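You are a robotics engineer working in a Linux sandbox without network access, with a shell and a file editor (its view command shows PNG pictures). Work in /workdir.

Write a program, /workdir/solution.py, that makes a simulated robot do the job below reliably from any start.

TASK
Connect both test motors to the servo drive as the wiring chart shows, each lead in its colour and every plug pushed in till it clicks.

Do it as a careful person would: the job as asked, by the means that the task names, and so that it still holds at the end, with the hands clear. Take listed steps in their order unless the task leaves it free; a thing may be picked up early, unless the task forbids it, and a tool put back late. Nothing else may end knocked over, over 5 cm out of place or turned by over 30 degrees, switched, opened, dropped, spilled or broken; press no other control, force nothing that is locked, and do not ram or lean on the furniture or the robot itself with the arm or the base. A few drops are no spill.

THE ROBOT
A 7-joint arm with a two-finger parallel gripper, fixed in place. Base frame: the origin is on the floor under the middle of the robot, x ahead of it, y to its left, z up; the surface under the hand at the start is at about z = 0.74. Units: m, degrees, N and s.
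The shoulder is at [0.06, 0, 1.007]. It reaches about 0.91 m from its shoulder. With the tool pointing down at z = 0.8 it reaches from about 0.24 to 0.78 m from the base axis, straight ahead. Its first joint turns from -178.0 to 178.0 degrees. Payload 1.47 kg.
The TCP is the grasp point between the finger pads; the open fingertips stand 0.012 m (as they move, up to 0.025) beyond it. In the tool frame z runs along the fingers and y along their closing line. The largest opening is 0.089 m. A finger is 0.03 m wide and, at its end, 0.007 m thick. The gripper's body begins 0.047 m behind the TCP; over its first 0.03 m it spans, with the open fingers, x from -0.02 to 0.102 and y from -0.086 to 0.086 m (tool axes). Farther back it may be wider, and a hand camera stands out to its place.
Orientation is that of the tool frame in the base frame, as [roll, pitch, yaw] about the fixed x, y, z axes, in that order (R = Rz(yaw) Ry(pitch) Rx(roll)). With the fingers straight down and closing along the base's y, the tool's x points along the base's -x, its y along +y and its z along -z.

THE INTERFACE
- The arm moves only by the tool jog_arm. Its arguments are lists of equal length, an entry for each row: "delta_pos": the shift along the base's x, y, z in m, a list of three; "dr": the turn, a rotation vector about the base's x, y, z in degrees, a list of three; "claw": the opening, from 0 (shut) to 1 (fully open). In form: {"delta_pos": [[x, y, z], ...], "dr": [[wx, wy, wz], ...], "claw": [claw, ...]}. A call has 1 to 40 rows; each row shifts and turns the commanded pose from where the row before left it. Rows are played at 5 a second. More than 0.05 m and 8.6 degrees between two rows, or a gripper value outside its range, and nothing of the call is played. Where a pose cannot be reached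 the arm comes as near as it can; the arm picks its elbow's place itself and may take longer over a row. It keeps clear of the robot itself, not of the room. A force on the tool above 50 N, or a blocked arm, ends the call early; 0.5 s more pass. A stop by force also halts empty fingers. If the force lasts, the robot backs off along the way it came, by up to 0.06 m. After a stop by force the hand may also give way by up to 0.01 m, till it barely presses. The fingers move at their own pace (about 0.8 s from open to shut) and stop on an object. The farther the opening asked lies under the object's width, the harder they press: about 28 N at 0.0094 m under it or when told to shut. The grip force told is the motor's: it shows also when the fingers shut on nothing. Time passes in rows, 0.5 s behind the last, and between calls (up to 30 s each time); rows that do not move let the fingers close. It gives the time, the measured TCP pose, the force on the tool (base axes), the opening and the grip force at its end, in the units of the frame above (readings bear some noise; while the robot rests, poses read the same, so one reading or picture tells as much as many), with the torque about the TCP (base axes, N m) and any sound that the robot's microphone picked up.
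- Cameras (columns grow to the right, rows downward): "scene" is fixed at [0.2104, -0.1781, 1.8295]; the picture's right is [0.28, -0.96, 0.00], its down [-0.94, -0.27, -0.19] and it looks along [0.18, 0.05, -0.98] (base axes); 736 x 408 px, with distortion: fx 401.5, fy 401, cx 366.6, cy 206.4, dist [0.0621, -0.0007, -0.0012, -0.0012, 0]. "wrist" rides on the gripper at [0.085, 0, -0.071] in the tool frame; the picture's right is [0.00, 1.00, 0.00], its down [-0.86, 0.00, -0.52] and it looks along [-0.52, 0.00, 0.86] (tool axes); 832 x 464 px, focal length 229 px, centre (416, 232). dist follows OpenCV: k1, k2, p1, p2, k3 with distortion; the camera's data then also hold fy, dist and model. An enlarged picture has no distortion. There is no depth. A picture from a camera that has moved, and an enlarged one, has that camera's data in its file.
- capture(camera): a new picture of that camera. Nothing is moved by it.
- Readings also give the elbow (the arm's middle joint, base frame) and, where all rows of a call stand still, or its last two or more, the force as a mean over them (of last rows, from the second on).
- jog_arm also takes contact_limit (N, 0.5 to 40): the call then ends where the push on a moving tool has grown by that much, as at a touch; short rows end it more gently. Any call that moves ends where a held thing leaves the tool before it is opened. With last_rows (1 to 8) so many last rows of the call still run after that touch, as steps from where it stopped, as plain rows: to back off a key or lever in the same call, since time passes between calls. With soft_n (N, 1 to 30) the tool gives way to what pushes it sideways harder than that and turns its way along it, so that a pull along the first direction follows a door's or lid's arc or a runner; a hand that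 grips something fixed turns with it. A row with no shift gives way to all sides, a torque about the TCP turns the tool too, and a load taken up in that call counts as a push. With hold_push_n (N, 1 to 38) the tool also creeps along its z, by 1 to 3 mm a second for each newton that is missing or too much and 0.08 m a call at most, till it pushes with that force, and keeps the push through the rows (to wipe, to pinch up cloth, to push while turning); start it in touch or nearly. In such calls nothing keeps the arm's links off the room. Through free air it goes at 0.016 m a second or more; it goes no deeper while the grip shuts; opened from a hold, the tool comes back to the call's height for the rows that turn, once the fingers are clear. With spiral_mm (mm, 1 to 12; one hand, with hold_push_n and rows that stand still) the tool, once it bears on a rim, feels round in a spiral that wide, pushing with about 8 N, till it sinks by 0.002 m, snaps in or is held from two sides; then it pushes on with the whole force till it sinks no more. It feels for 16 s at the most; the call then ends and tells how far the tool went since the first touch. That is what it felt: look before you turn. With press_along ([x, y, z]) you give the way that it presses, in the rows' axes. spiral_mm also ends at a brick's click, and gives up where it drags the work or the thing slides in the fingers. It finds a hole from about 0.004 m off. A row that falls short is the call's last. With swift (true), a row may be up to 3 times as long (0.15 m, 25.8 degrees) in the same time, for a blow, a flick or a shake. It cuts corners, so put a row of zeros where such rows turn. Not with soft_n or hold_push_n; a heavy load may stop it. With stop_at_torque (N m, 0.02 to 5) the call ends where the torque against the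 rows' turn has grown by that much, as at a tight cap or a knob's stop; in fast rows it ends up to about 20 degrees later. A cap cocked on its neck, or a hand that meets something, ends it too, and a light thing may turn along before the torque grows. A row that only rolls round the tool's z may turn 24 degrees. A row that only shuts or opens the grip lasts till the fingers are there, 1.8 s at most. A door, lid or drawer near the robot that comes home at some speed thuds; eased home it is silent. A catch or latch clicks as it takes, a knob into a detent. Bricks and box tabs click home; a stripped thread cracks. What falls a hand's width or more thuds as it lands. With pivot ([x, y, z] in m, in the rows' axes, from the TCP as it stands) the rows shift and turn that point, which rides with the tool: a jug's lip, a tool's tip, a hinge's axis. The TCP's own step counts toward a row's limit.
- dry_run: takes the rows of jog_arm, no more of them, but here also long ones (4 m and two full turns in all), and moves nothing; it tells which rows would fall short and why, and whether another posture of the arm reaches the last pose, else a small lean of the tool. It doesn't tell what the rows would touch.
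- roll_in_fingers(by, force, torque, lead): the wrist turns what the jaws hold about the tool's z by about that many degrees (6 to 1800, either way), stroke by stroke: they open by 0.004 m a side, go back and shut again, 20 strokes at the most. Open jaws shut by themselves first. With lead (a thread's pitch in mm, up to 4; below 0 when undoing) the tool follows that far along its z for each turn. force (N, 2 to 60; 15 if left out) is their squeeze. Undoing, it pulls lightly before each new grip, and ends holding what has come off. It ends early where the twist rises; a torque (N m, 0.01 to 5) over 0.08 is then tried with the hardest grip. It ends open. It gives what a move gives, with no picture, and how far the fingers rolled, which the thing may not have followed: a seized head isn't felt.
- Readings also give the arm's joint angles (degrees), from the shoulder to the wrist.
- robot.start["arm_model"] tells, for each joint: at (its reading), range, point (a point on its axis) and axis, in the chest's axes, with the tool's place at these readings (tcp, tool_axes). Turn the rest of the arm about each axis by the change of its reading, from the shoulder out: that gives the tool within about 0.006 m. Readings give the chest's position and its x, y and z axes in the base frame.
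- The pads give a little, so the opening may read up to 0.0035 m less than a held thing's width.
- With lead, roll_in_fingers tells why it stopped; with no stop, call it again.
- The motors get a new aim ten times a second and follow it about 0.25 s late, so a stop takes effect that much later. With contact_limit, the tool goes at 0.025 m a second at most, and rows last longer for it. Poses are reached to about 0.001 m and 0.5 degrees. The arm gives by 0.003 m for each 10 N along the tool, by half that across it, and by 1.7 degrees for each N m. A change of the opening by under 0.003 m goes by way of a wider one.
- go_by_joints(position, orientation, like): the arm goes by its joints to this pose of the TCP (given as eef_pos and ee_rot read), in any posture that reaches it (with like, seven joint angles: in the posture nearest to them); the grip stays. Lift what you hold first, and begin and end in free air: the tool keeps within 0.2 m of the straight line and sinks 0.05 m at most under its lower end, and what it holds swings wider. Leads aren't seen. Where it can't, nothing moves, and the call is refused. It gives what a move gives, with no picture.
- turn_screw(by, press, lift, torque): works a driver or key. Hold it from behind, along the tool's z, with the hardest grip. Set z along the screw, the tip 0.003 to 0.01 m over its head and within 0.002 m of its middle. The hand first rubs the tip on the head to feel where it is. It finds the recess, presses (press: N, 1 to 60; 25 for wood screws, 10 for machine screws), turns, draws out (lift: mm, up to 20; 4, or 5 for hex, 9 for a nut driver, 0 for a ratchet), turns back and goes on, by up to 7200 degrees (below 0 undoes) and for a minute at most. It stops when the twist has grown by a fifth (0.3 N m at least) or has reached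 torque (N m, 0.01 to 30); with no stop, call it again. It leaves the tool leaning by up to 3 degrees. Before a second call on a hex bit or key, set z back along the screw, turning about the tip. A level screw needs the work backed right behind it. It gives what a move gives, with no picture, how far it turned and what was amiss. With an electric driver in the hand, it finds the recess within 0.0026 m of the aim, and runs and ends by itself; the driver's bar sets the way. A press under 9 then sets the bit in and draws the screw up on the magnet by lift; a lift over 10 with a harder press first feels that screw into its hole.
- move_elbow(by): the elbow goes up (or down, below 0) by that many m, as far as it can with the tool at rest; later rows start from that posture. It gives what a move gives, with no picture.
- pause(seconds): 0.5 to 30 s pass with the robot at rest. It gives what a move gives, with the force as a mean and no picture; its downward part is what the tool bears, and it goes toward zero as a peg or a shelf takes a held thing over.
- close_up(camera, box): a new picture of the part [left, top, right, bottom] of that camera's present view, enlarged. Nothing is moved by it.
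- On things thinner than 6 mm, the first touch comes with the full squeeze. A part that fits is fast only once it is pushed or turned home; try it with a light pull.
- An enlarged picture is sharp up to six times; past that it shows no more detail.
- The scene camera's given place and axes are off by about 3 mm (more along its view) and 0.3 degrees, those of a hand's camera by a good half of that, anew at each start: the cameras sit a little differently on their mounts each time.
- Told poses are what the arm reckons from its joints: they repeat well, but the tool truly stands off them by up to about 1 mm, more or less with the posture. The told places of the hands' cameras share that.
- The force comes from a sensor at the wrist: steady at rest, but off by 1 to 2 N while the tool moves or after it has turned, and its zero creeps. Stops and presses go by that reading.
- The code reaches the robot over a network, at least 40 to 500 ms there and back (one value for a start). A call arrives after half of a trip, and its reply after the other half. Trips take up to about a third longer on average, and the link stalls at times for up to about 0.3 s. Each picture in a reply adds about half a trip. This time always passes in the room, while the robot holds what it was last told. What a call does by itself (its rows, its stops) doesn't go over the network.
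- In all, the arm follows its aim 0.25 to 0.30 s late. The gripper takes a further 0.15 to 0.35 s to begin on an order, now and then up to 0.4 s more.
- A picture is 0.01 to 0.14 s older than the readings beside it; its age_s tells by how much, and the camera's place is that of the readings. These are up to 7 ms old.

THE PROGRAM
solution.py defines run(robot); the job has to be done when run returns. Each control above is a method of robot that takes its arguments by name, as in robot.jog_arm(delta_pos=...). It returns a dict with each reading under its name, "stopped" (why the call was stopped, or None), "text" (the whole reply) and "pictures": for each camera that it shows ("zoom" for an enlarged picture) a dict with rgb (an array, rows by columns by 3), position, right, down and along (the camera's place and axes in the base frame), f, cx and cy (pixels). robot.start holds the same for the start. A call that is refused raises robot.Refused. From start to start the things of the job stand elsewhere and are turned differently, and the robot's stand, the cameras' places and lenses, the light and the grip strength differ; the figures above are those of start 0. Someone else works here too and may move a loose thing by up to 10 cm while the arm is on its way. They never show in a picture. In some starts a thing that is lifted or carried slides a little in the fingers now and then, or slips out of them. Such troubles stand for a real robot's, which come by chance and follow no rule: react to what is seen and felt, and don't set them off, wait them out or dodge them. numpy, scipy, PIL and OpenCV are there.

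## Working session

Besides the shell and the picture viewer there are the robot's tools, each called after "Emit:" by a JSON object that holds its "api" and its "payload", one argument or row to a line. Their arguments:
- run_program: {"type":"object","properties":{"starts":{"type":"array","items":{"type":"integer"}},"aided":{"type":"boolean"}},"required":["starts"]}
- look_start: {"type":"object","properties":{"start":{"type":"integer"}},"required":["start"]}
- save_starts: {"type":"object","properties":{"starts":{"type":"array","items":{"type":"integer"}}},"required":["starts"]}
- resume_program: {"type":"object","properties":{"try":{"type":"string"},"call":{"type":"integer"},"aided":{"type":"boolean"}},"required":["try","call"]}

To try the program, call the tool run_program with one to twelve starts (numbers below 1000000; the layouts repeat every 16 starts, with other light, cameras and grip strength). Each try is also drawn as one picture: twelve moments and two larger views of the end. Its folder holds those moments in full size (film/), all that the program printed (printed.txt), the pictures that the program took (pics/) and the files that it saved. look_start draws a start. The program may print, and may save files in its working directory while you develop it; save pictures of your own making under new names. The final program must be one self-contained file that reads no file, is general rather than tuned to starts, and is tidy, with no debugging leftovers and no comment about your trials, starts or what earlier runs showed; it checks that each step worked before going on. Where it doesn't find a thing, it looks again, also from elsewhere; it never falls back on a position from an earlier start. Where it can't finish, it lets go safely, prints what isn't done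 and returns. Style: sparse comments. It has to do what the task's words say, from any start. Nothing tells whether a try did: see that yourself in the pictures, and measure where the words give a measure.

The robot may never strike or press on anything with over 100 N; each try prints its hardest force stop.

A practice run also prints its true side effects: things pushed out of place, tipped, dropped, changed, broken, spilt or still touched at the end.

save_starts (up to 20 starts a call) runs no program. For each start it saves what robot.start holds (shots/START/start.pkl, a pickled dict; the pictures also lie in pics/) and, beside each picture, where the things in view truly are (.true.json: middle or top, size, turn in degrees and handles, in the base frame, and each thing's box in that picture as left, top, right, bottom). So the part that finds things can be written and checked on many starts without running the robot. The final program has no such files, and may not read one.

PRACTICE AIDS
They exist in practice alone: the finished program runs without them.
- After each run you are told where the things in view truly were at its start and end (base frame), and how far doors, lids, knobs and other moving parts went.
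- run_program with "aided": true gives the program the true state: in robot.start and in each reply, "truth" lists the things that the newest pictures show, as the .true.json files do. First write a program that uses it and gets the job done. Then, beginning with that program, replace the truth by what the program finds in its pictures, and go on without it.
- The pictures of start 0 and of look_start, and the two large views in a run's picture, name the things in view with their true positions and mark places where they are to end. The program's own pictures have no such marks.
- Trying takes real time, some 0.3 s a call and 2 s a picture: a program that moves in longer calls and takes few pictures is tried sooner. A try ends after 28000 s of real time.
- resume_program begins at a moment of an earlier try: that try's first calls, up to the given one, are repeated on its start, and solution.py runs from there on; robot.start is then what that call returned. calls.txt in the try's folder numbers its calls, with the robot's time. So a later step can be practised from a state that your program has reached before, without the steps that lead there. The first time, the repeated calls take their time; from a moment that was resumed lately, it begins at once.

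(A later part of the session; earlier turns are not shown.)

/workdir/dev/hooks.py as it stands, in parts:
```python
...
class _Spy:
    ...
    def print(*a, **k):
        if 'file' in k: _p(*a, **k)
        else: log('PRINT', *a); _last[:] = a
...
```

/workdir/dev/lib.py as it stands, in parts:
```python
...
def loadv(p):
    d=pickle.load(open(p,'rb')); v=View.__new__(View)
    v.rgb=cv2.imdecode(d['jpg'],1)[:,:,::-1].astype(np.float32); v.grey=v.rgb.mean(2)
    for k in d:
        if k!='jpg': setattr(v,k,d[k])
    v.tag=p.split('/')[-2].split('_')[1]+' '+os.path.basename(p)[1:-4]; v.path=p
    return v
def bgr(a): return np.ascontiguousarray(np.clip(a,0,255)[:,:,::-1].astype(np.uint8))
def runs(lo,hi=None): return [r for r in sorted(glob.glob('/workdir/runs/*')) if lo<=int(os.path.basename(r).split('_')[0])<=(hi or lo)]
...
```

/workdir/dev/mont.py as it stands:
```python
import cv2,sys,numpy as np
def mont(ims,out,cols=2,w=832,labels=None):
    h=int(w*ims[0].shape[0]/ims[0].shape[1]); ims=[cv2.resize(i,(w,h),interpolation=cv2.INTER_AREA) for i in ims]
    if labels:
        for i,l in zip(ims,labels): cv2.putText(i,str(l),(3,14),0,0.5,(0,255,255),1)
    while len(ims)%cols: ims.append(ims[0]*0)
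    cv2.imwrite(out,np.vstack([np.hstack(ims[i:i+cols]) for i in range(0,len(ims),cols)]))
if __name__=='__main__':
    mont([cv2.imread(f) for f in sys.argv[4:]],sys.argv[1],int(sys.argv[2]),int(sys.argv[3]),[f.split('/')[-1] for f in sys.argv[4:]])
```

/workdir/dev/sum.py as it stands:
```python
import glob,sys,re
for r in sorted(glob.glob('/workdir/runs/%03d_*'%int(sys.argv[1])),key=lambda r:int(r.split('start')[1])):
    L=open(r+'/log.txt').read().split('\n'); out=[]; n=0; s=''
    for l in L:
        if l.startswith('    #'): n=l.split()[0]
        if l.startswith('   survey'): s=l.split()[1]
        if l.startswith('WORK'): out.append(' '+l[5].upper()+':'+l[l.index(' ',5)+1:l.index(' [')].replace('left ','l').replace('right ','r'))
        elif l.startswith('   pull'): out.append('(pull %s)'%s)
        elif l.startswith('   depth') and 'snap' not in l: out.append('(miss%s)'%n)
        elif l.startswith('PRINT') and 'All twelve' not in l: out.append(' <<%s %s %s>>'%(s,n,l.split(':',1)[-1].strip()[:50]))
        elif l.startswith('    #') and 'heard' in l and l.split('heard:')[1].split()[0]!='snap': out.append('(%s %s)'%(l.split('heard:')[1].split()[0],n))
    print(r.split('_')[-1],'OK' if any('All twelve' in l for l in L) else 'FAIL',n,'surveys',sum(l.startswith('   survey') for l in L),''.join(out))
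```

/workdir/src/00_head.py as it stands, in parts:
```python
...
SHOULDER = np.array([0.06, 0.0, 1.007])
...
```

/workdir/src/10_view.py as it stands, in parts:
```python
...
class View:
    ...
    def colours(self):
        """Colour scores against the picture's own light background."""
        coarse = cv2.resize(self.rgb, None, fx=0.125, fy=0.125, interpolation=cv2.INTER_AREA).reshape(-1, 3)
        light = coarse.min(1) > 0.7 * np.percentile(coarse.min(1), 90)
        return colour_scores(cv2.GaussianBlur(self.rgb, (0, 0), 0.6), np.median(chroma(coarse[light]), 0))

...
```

```bash
cd /workdir && python3 dev/sum.py 12
```

```text
start0 OK #332 surveys 15  O:X4 O:rPWR G:rENC G:X5 P:X6 P:rBRK(pull s0136) P:rBRK <<s0154 #170 the wrist cannot turn it to the socket in one go.>> O:lPWR O:X2 G:X3 P:lBRK G:lENC P:X1 P:rBRK
start1 OK #727 surveys 77  P:lBRK P:X1 O:X4 O:rPWR G:X3 G:lENC(miss#164) O:lPWR O:X2(pull s0195) O:X2(pull s0214) O:X2 <<s0237 #243 it is no longer where it was seen.>> P:rBRK(miss#265) P:X6(pull s0278) P:X6 G:rENC(miss#337) G:X5 O:X2 <<s0378 #384 it is no longer where it was seen.>> O:X2 <<s0396 #402 it is no longer where it was seen.>> O:X2 <<s0414 #420 it is no longer where it was seen.>> O:X2 <<s0432 #438 it is no longer where it was seen.>> O:X2 <<s0450 #456 it is no longer where it was seen.>> O:X2 <<s0468 #474 it is no longer where it was seen.>> O:X2 <<s0486 #492 it is no longer where it was seen.>> O:X2 <<s0501 #507 it is no longer where it was seen.>> O:X2 <<s0519 #525 it is no longer where it was seen.>> O:X2 <<s0537 #543 it is no longer where it was seen.>> O:X2 <<s0555 #561 it is no longer where it was seen.>> O:X2 <<s0573 #579 it is no longer where it was seen.>> O:X2 <<s0591 #597 it is no longer where it was seen.>> O:X2 <<s0609 #615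 it is no longer where it was seen.>> O:X2 <<s0627 #633 it is no longer where it was seen.>> O:X2 <<s0645 #651 it is no longer where it was seen.>> O:X2 <<s0663 #669 it is no longer where it was seen.>> O:X2 <<s0681 #687 it is no longer where it was seen.>> O:X2
start4 FAIL #727 surveys 46  P:rBRK P:X6 O:X4 O:rPWR G:rENC G:X5(pull s0135) G:X5 G:lENC G:X3 O:X2 P:lBRK <<s0242 #257 the wrist cannot turn it to the socket in one go.>> O:lPWR <<s0260 #277 the wrist cannot turn it to the socket in one go.>> O:lPWR <<s0285 #302 the wrist cannot turn it to the socket in one go.>> P:lBRK <<s0313 #328 the wrist cannot turn it to the socket in one go.>> P:X1(pull s0331) P:X1 <<s0350 #353 the hand could not get above it.>> P:X1 O:lPWR <<s0378 #394 the wrist cannot turn it to the socket in one go.>> P:lBRK <<s0402 #419 the wrist cannot turn it to the socket in one go.>> P:lBRK <<s0427 #441 the wrist cannot turn it to the socket in one go.>> P:lBRK <<s0444 #458 the wrist cannot turn it to the socket in one go.>> O:lPWR <<s0461 #476 the wrist cannot turn it to the socket in one go.>> O:lPWR <<s0479 #494 the wrist cannot turn it to the socket in one go.>> O:lPWR <<s0497 #512 the wrist cannot turn it to the socket in one go.>> P:lBRK <<s0518 #533 the wrist cannot turn it to the socket in one go.>> P:lBRK O:lPWR <<s0557 #572 the wrist cannot turn it to the socket in one go.>> O:lPWR <<s0575 #590 the wrist cannot turn it to the socket in one go.>> O:lPWR <<s0596 #611 the wrist cannot turn it to the socket in one go.>> O:lPWR(pull s0614) O:lPWR <<s0636 #640 it is no longer where it was seen.>> O:lPWR <<s0644 #648 it is no longer where it was seen.>> O:lPWR <<s0652 #656 it is no longer where it was seen.>> O:lPWR <<s0660 #664 it is no longer where it was seen.>> O:lPWR <<s0671 #675 it is no longer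 where it was seen.>> O:lPWR <<s0679 #683 it is no longer where it was seen.>> O:lPWR <<s0690 #694 it is no longer where it was seen.>> O:lPWR <<s0698 #704 it is no longer where it was seen.>> O:lPWR <<s0711 #715 it is no longer where it was seen.>> O:lPWR <<s0722 #726 it is no longer where it was seen.>> <<s0722 #727 left PWR.>>
start7 OK #297 surveys 12  G:X3 G:lENC(miss#68) O:lPWR P:X1 O:X2 P:lBRK P:X6 P:rBRK O:X4 O:rPWR G:X5 G:rENC
```

```bash
cd /workdir && nproc; grep -h -B2 'PRINT.*wrist cannot' runs/012_start0/log.txt | head -0; grep -h -B1 'dry.*short' runs/012_start0/log.txt runs/012_start4/log.txt | cut -c1-230 | head -12; grep -h -B7 -A1 'depth' runs/012_start[17]/log.txt | grep -B7 -A1 'depth.*\] $' | grep -v look | cut -c1-150; python3 dev/mont.py v/a.png 2 950 runs/012_start1/s0{195,214,237,378}.jpg runs/012_start4/s0{242,614,636}.jpg runs/012_start0/s0136.jpg
```

```text
2
    #164 jog t 249.2 [0.3537, -0.2571, 0.8254] F [-0.1, -0.1, -0.3] w 0.0131 J [-132, 31, 90, 141, -43, 48, -98] 
    #165 dry would fall short: row 3, 4, 5 (row 3: joint 7 at its end (1 is at the shoulder); short by 0.004 m and 2.0 degrees; another posture of the arm reaches the last pose)
--
    #251 jog t 452.2 [0.2269, 0.6681, 0.8246] F [0.0, 0.1, -0.4] w 0.0128 J [56, 59, 38, 58, -34, 71, -99] 
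    #252 dry would fall short: row 3 (row 3: the arm is stretched; short by 0.008 m and 0.0 degrees; no clear posture reaches the last pose from here; it does with the tool turned by [15.0, 0.0, 0.0] degrees about
--
    #270 jog t 490.6 [0.121, 0.5512, 0.8255] F [0.2, 0.2, -0.3] w 0.0168 J [134, 44, -61, 104, 45, 59, 109] 
    #271 dry would fall short: row 2, 3, 4 (row 2: joint 7 at its end (1 is at the shoulder); short by 0.036 m and 16.0 degrees; no clear posture reaches the last pose from here; it does with the tool turned by [3
    #272 dry would fall short: row 2, 3 (row 2: the arm would meet the robot's body; short by 0.003 m and 6.0 degrees; another posture of the arm reaches the last pose)
--
    #295 jog t 545.3 [0.1649, 0.5797, 0.8254] F [0.6, 0.5, -0.7] w 0.0168 J [124, 49, -59, 94, 46, 64, 124] 
    #296 dry would fall short: row 2, 3, 4 (row 2: joint 7 at its end (1 is at the shoulder); short by 0.036 m and 16.0 degrees; no clear posture reaches the last pose from here; it does with the tool turned by [3
    #160 jog t 285.3 [0.2283, 0.6135, 0.8255] F [0.6, -1.0, 0.1] w 0.0136 J [37, 57, 57, 79, -49, 69, -125] 10.0
    #161 jog t 287.0 [0.2289, 0.6129, 0.802] F [0.3, -0.4, -0.5] w 0.0136 J [37, 59, 57, 80, -51, 68, -124] 10.0
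   inhand [-0.0394, 0.2349, 0.7793] 0.2 -3.7 score 0.63 err mm [0.8, -0.6, -3.7] yaw 0.1 tilt 90
   held moved [-0.0, 0.0001, -0.0026] -0.2713 -3.8901
    #163 jog t 288.5 [0.2333, 0.6175, 0.8042] F [0.5, -0.9, -0.3] w 0.0132 J [36, 58, 57, 83, -54, 64, -122] 
    #164 jog t 290.9 [0.2365, 0.6207, 0.8026] F [-0.9, -2.7, 0.4] w 0.0132 J [37, 58, 56, 81, -53, 65, -123] 18.0 stopped in row 9: the force on the t
   depth 0.0012 [-2.5442, -1.2756, 0.4] 
    #165 jog t 292.2 [0.2276, 0.6108, 0.8042] F [0.5, -0.5, 0.0] w 0.0132 J [35, 56, 57, 85, -54, 63, -120] 
--
    #261 jog t 461.7 [0.5978, 0.2448, 0.8254] F [0.1, -0.3, -0.1] w 0.0127 J [71, 55, -64, 91, 51, 69, 130] 10.0
    #262 jog t 463.3 [0.5979, 0.2449, 0.8005] F [0.0, 0.0, -0.1] w 0.0127 J [70, 57, -62, 91, 52, 67, 130] 10.0
   inhand [-0.0415, -0.2866, 0.7823] -0.0 -3.0 score 0.9 err mm [-24.0, -413.2, 0.3] yaw -0.1 tilt 91
   held moved [-0.0029, -0.0001, 0.0024] 1.9344 -0.9634
    #264 jog t 465.1 [0.6045, 0.2528, 0.7979] F [0.0, 0.1, -0.5] w 0.0127 J [70, 56, -61, 92, 54, 64, 128] 
    #265 jog t 466.9 [0.6053, 0.2525, 0.7979] F [-1.2, -1.5, -0.1] w 0.0127 J [69, 56, -61, 91, 54, 64, 129] 18.0 stopped in row 6: the force on the t
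   depth -0.0032 [-1.909, -0.2143, -0.1] 
    #266 jog t 467.9 [0.599, 0.2474, 0.7984] F [0.2, -0.2, -0.3] w 0.0127 J [70, 55, -61, 94, 54, 63, 128] 
--
    #333 jog t 571.6 [0.6332, 0.208, 0.8258] F [0.1, -0.2, 0.1] w 0.0127 J [62, 54, -60, 87, 49, 68, 127] 10.0
    #334 jog t 573.5 [0.6334, 0.208, 0.8004] F [0.0, 0.2, -0.1] w 0.0127 J [61, 56, -58, 88, 50, 65, 126] 10.0
   inhand [-0.0414, -0.3378, 0.7817] 0.4 -1.8 score 0.91 err mm [-1.8, -1.9, 1.7] yaw 0.3 tilt 89
   held moved [-0.0021, -0.0002, 0.0015] 0.6531 -1.3148
    #336 jog t 575.0 [0.6398, 0.2149, 0.7985] F [-0.1, 0.2, -0.5] w 0.0127 J [61, 56, -57, 87, 52, 64, 126] 
    #337 jog t 577.1 [0.6419, 0.2157, 0.797] F [-2.1, -1.3, -0.3] w 0.0127 J [60, 57, -57, 86, 51, 65, 127] 18.0 stopped in row 8: the force on the to
   depth -0.0028 [-2.4048, 0.563, -0.3] 
    #338 jog t 578.2 [0.635, 0.2102, 0.7976] F [0.0, 0.0, -0.6] w 0.0127 J [61, 55, -57, 89, 52, 63, 126] 
--
    #64 jog t 110.3 [0.5439, 0.1211, 0.8252] F [-0.2, -0.2, -0.2] w 0.0129 J [-46, 37, 67, 118, -44, 54, -135] 10.0
    #65 jog t 112.2 [0.5437, 0.1221, 0.8025] F [0.2, -0.2, -0.2] w 0.0129 J [-44, 39, 63, 118, -46, 52, -133] 10.0
   inhand [-0.0395, 0.2349, 0.7813] -0.2 -4.0 score 0.64 err mm [-0.3, 0.1, -1.7] yaw -0.1 tilt 90
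   held moved [0.0004, 0.0001, -0.0013] -0.1164 -4.0949
    #67 jog t 114.1 [0.5499, 0.1219, 0.8038] F [0.1, -0.2, -0.3] w 0.0129 J [-45, 37, 63, 120, -49, 47, -132] 
    #68 jog t 116.6 [0.5544, 0.123, 0.8023] F [-2.2, 0.3, -0.4] w 0.0129 J [-44, 38, 62, 119, -49, 48, -132] 18.0 stopped in row 8: the force on the t
   depth 0.0005 [-2.1997, 0.3025, -0.4] 
    #69 jog t 118.0 [0.5423, 0.1226, 0.8037] F [-0.1, -0.3, -0.5] w 0.0129 J [-46, 36, 64, 122, -49, 46, -131] 
```

View /workdir/v/a.png

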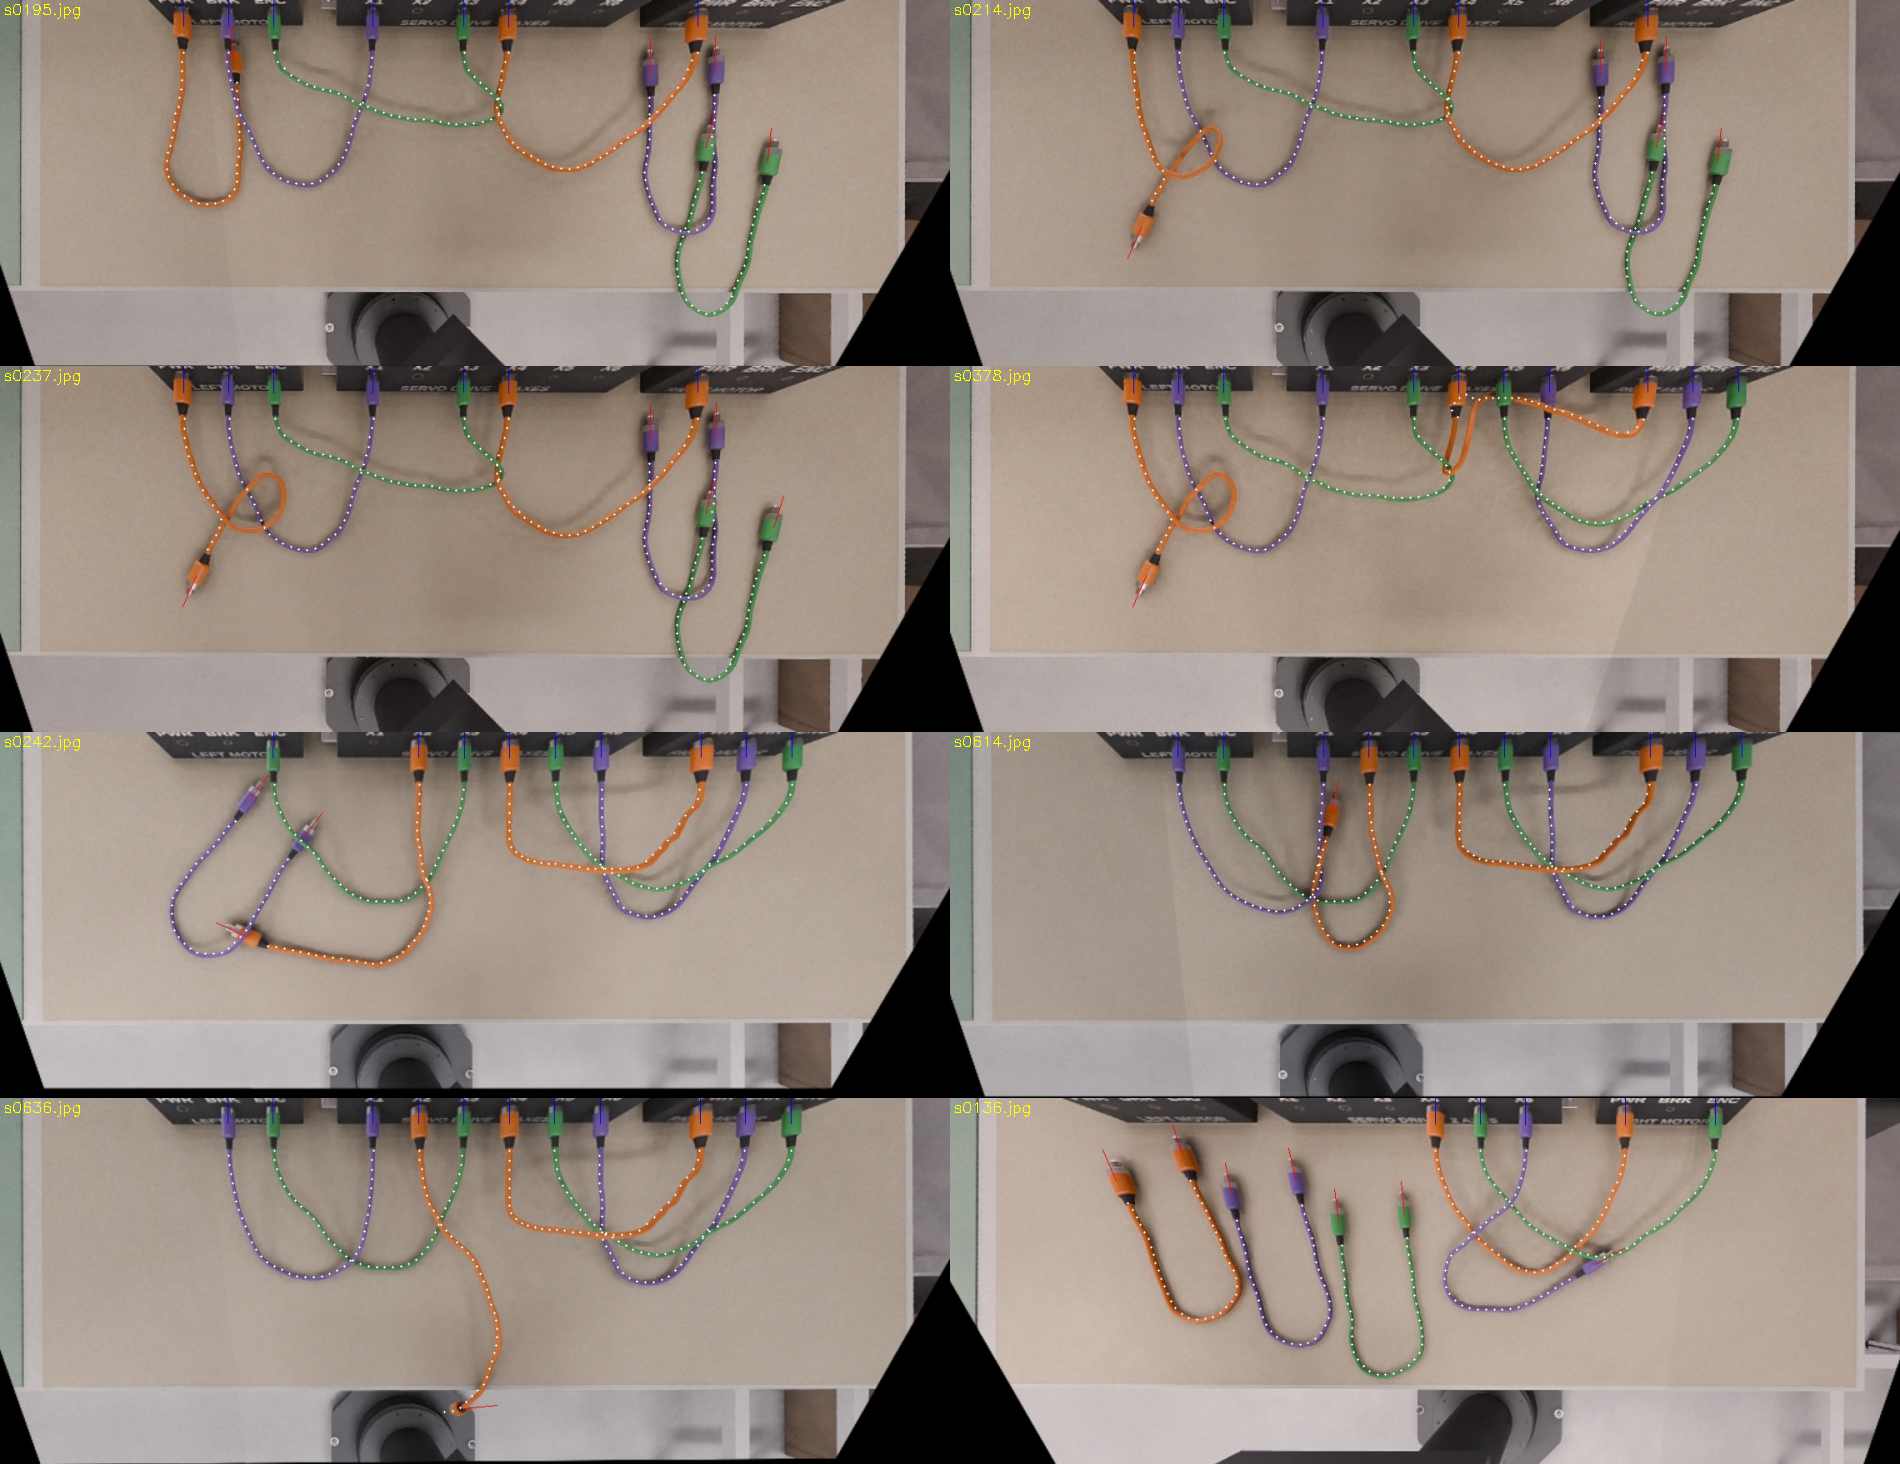

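```bash
cd /workdir && grep -h -A22 '^   pull' runs/012_start1/log.txt | head -17 | cut -c1-140; grep -A24 '^   pull' runs/012_start4/log.txt | tail -25 | head -17| cut -c1-140; grep 'examine' runs/012_start1/log.txt | tail -4; cat > /tmp/a.py <<'E'
exec(open('/workdir/dev/lib.py').read())
for r in runs(10,12):
    fs=sorted(glob.glob(r+'/v*look_at_[sf]*.pkl'))
    v=loadv(fs[0]); sh=v.turn.T@(SHOULDER-v.origin)
    print(r[-7:],sh.round(3),[round(float(np.linalg.norm(np.array([-0.016,y])-sh[:2])),3) for y in (.335,-.335)],end='; ')
E
python3 /tmp/a.py; cd runs/012_start4; python3 ../../dev/mont.py /workdir/v/a.png 2 950 s0{260,285,313,378,402,479,497,575}.jpg
```

```text
   pull 0.0058 20 0.0064 [-0.0666, 0.1116, 0.0] [0.0144, 0.018] 0.0308 0.0193
    #201 jog t 346.4 [0.1895, 0.6483, 0.8885] F [0.7, -0.2, 0.2] w 0.0252 J [46, 58, 60, 65, -48, 80, -130] 
    #202 jog t 347.6 [0.1717, 0.6158, 0.8887] F [0.2, -0.1, 0.2] w 0.0144 J [39, 52, 63, 79, -47, 76, -115] 
    #203 look 0203_look_down_on
   pinch -0.0028 0.0122 0.0078
    #204 jog t 349.3 [0.1073, 0.5595, 0.8346] F [0.2, 0.0, 0.1] w 0.0144 J [33, 48, 65, 101, -49, 63, -105] 
    #205 jog t 352.8 [0.1075, 0.5595, 0.7644] F [-0.4, 0.2, 0.5] w 0.0144 J [36, 54, 59, 102, -55, 58, -101] 6.0
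    #206 jog t 354.3 [0.1074, 0.5594, 0.7644] F [-0.1, 0.1, 0.3] w 0.0052 J [36, 54, 59, 102, -55, 58, -101] 
    #207 jog t 355.3 [0.1075, 0.5594, 0.7702] F [0.3, 0.1, 0.1] w 0.0052 J [36, 53, 59, 102, -55, 58, -102] 
    #208 jog t 361.2 [-0.0178, 0.5911, 0.7706] F [1.1, 0.4, -0.4] w 0.0052 J [54, 57, 57, 93, -54, 61, -92] 5.0
    #209 jog t 362.1 [-0.0179, 0.5913, 0.7673] F [0.8, 0.4, 0.1] w 0.0052 J [54, 57, 57, 93, -54, 61, -92] 6.0
    #210 jog t 364.1 [-0.0178, 0.5912, 0.7672] F [0.4, 0.0, 0.2] w 0.0148 J [54, 57, 57, 93, -54, 61, -92] 
    #211 jog t 365.8 [-0.0174, 0.5906, 0.869] F [0.6, 0.2, -0.2] w 0.0144 J [51, 50, 65, 90, -47, 70, -95] 
    #212 jog t 368.3 [0.2176, 0.5105, 1.1007] F [0.1, 0.1, 0.2] w 0.0888 J [32, 42, 74, 58, -32, 112, -132] 
    #213 look 0213_survey
    #214 look 0214_survey
   survey s0214 185/0.24 381/0.00 370/0.02 372/0.29 379/0.00 371/0.06 set()
   pull -0.0038 22 0.0056 [-0.0226, -0.0107, 0.0] [0.0044, -0.0085] 0.0133 0.0235
    #620 jog t 1127.2 [0.3294, 0.5411, 0.8894] F [0.1, -0.1, -0.3] w 0.0253 J [39, 33, 31, 88, -19, 62, -137] 
    #621 jog t 1129.2 [0.2595, 0.5389, 0.8894] F [0.2, 0.6, 0.0] w 0.0141 J [37, 29, 38, 97, -20, 60, -167] 
    #622 look 0622_look_down_on
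   pinch 0.0006 -0.0127 0.0055
    #623 jog t 1131.2 [0.2299, 0.4576, 0.8343] F [-0.3, -0.4, -0.1] w 0.0141 J [29, 18, 41, 122, -17, 44, -167] 
    #624 jog t 1135.1 [0.2301, 0.4584, 0.7657] F [-0.4, -0.3, 0.8] w 0.0141 J [33, 28, 35, 123, -27, 36, -161] 6.0 stopped in row 14: the fo
    #625 jog t 1136.8 [0.2302, 0.4585, 0.7657] F [0.1, 0.1, 0.1] w 0.0051 J [33, 28, 35, 123, -27, 36, -161] 
    #626 jog t 1138.0 [0.2303, 0.4583, 0.7707] F [0.3, 0.6, -1.7] w 0.0051 J [33, 27, 36, 123, -26, 37, -161] 
    #627 jog t 1139.8 [0.2214, 0.4348, 0.7716] F [0.6, 0.8, 0.1] w 0.0051 J [30, 23, 38, 129, -25, 34, -162] 5.0
    #628 jog t 1140.9 [0.2214, 0.4355, 0.7686] F [1.1, 0.8, 0.5] w 0.0051 J [31, 24, 37, 128, -25, 34, -161] 6.0
    #629 jog t 1142.4 [0.2214, 0.4355, 0.7676] F [0.5, 0.5, -0.1] w 0.0141 J [31, 24, 37, 128, -26, 34, -161] 
    #630 jog t 1144.2 [0.2215, 0.4346, 0.8697] F [1.2, 1.7, -1.1] w 0.0144 J [22, 9, 48, 126, -9, 47, -173] 
    #631 jog t 1145.5 [0.2211, 0.4353, 0.9102] F [1.6, 1.9, -1.2] w 0.0144 J [9, 5, 61, 123, -5, 53, -175] 
    #632 jog t 1147.6 [0.3634, 0.3043, 1.0073] F [-0.2, 0.1, 0.2] w 0.0141 J [-59, 25, 115, 118, -23, 73, -160] 
    #633 go_ t 1149.1 [0.3644, 0.3042, 1.0073] F [0.0, 0.1, 0.2] w 0.0141 J [-49, 36, 111, 117, -34, 79, -169] 
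    #634 jog t 1151.6 [0.2548, 0.5418, 1.0986] F [0.3, -0.5, 0.1] w 0.0888 J [55, 51, 56, 24, -36, 122, -144]  out of reach, approached as f
    #687 look 0687_examine
   examine [-0.2214, 0.3303, 0.7505] 152.9 -8.0 score -0.39 err mm [2.1, 1.0, 0.5] yaw -0.2 tilt 84
    #702 look 0702_examine
   examine [-0.2212, 0.3304, 0.7503] 152.8 -7.8 score 0.73 err mm [2.2, 1.1, 0.3] yaw -0.3 tilt 84
_start0 [-0.531  0.058  1.007] [0.584, 0.648]; start10 [-0.534 -0.036  1.007] [0.637, 0.598]; start11 [-0.528  0.018  1.007] [0.602, 0.622]; start12 [-0.6    0.013  1.007] [0.666, 0.68]; start15 [-0.531  0.062  1.007] [0.583, 0.65]; start17 [-0.594 -0.084  1.007] [0.714, 0.63]; _start3 [-0.531  0.063  1.007] [0.582, 0.651]; _start4 [-0.648 -0.078  1.007] [0.755, 0.682]; _start5 [-0.6    0.033  1.007] [0.657, 0.69]; _start6 [-0.528  0.019  1.007] [0.601, 0.622]; _start7 [-0.528  0.115  1.007] [0.557, 0.682]; _start8 [-0.531  0.064  1.007] [0.581, 0.651]; _start9 [-0.597 -0.026  1.007] [0.683, 0.658]; _start0 [-0.531  0.067  1.007] [0.58, 0.653]; _start1 [-0.6   -0.087  1.007] [0.72, 0.634]; _start4 [-0.645 -0.08   1.007] [0.753, 0.679]; _start7 [-0.528  0.117  1.007] [0.556, 0.683]; 
```

View /workdir/v/a.png

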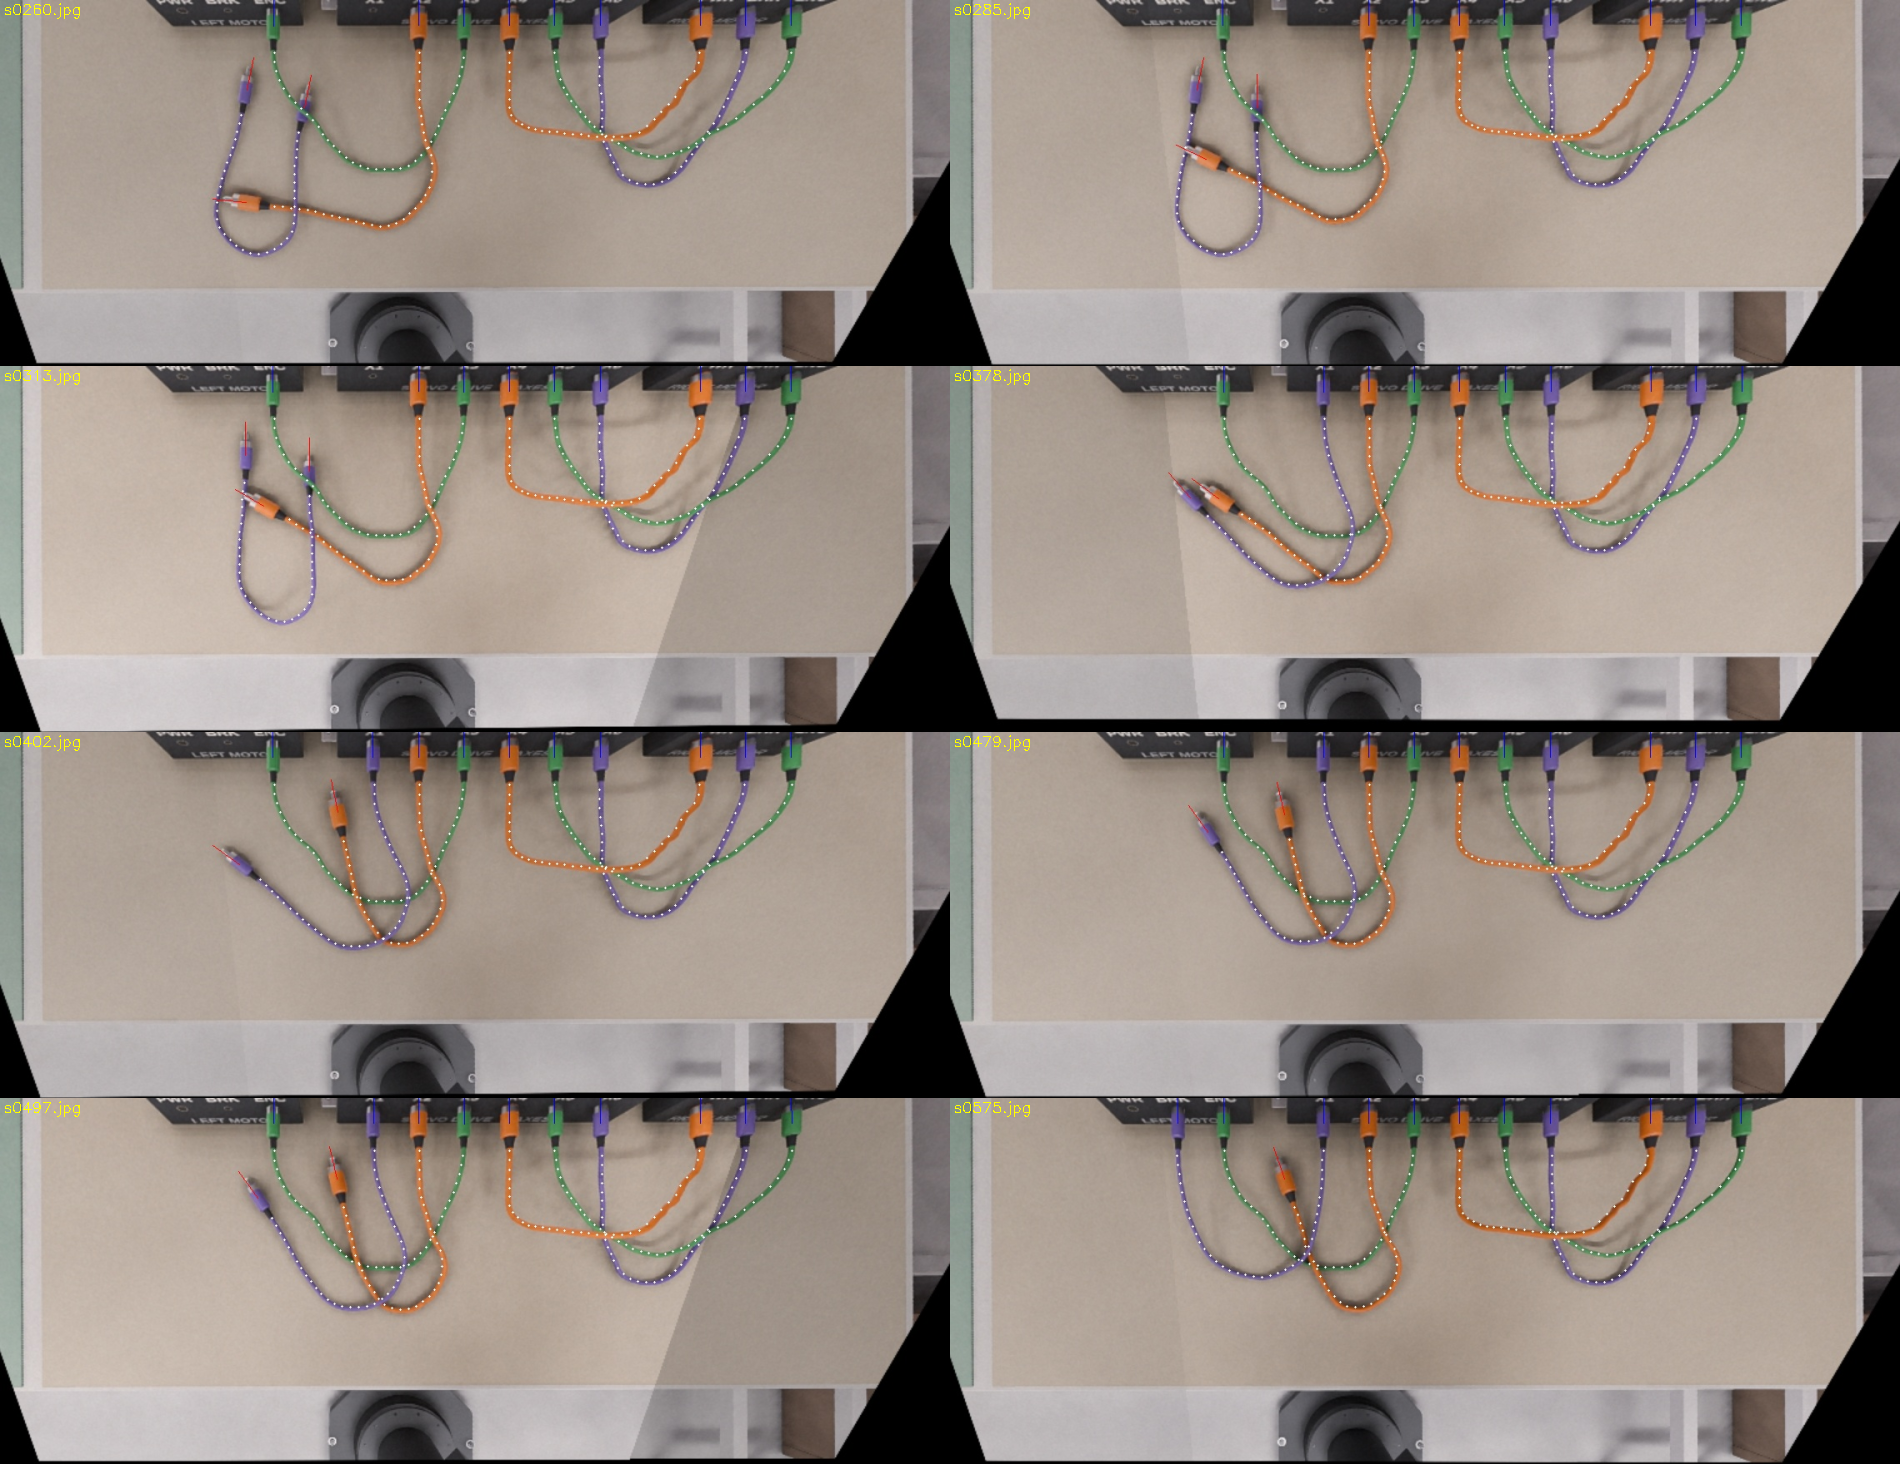

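```bash
cd /workdir && cat > /tmp/a.py <<'E'
exec(open('/workdir/dev/lib.py').read())
fs=['runs/012_start1/v0685_look_down_on.pkl','runs/012_start1/v0687_examine.pkl','runs/012_start1/v0162_look_in_hand.pkl']
vs=[loadv('/workdir/'+f) for f in fs]
ims=[bgr(v.rgb) for v in vs]; v=vs[2]
ims.append(bgr(np.dstack([v.dark,v.colours['green'],v.colours['purple']])*255))
cv2.imwrite('/workdir/v/a.png',cv2.resize(np.vstack([np.hstack(ims[:2]),np.hstack(ims[2:])]),None,fx=.75,fy=.75))
E
python3 /tmp/a.py; grep -A7 '#681 look' runs/012_start1/log.txt | cut -c1-200 | grep 'jog\|go_'; grep -h 'held moved' runs/012_start0/log.txt | cut -c14-60 | tr '\n' ' '; grep -h inspect runs/012_start[017]/log.txt | awk '{print $(NF-2)*1000"/"int($(NF-1)*100)}' | tr '\n' ' '
```

```text
    #682 jog t 1309.7 [0.3637, 0.3037, 1.0066] F [0.3, -0.4, -0.6] w 0.0888 J [-45, 13, 94, 109, -7, 82, -145] 
    #683 go_ t 1316.7 [0.3643, 0.3036, 1.0071] F [0.1, -0.1, -0.5] w 0.0888 J [139, 37, -111, 117, 35, 80, 168] 
    #684 jog t 1319.5 [0.1761, 0.408, 0.9529] F [0.3, -0.5, -0.1] w 0.0252 J [175, 27, -109, 126, 28, 66, 123]  out of reach, approached as far as the arm can: row 11 (row 11: the arm would meet the r
 [0.0001, 0.0005, 0.0002] -1.0069 -0.1528  [-0.0001, 0.0004, -0.0001] -0.8455 -0.6531  [-0.0014, 0.0002, 0.0012] -1.023 -1.1546  [0.0001, 0.0001, 0.0011] 0.792 -0.0742  [-0.0008, 0.0004, 0.001] 0.7433 -0.186  [0.0007, 0.0005, -0.0006] -1.3825 -0.5439  [0.0001, 0.0003, -0.0001] -0.2426 -0.1332  [-0.0005, 0.0005, 0.0007] 0.0839 -0.5983  [-0.0002, 0.0003, 0.0003] 0.661 -0.5001  [-0.0004, -0.0, 0.0003] -1.0992 -0.4886  [-0.0, 0.0001, 0.0008] 1.8417 0.1478  [0.0002, 0.0003, 0.0012] 0.5592 0.438 -1.1/81 -1.2/87 -0.6/87 -0.8/80 -0.3/87 -0.5/87 -0.7/86 0.5/79 -0.1/87 1.1/77 -0.4/87 -0.2/88 0.1/88 -0.4/89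 -0.3/88 -1/84 -1.4/85 -0.3/75 0.1/87 -1/79 0.1/87 -0.2/81 -0.5/86 0.1/87 0/79 -0.2/87 -0.2/87 -0.4/76 -0.7/87 -0.2/87 -0.5/87 -0.5/72 -0.8/87 -0.4/81 -0.6/87 -0.6/87 
```

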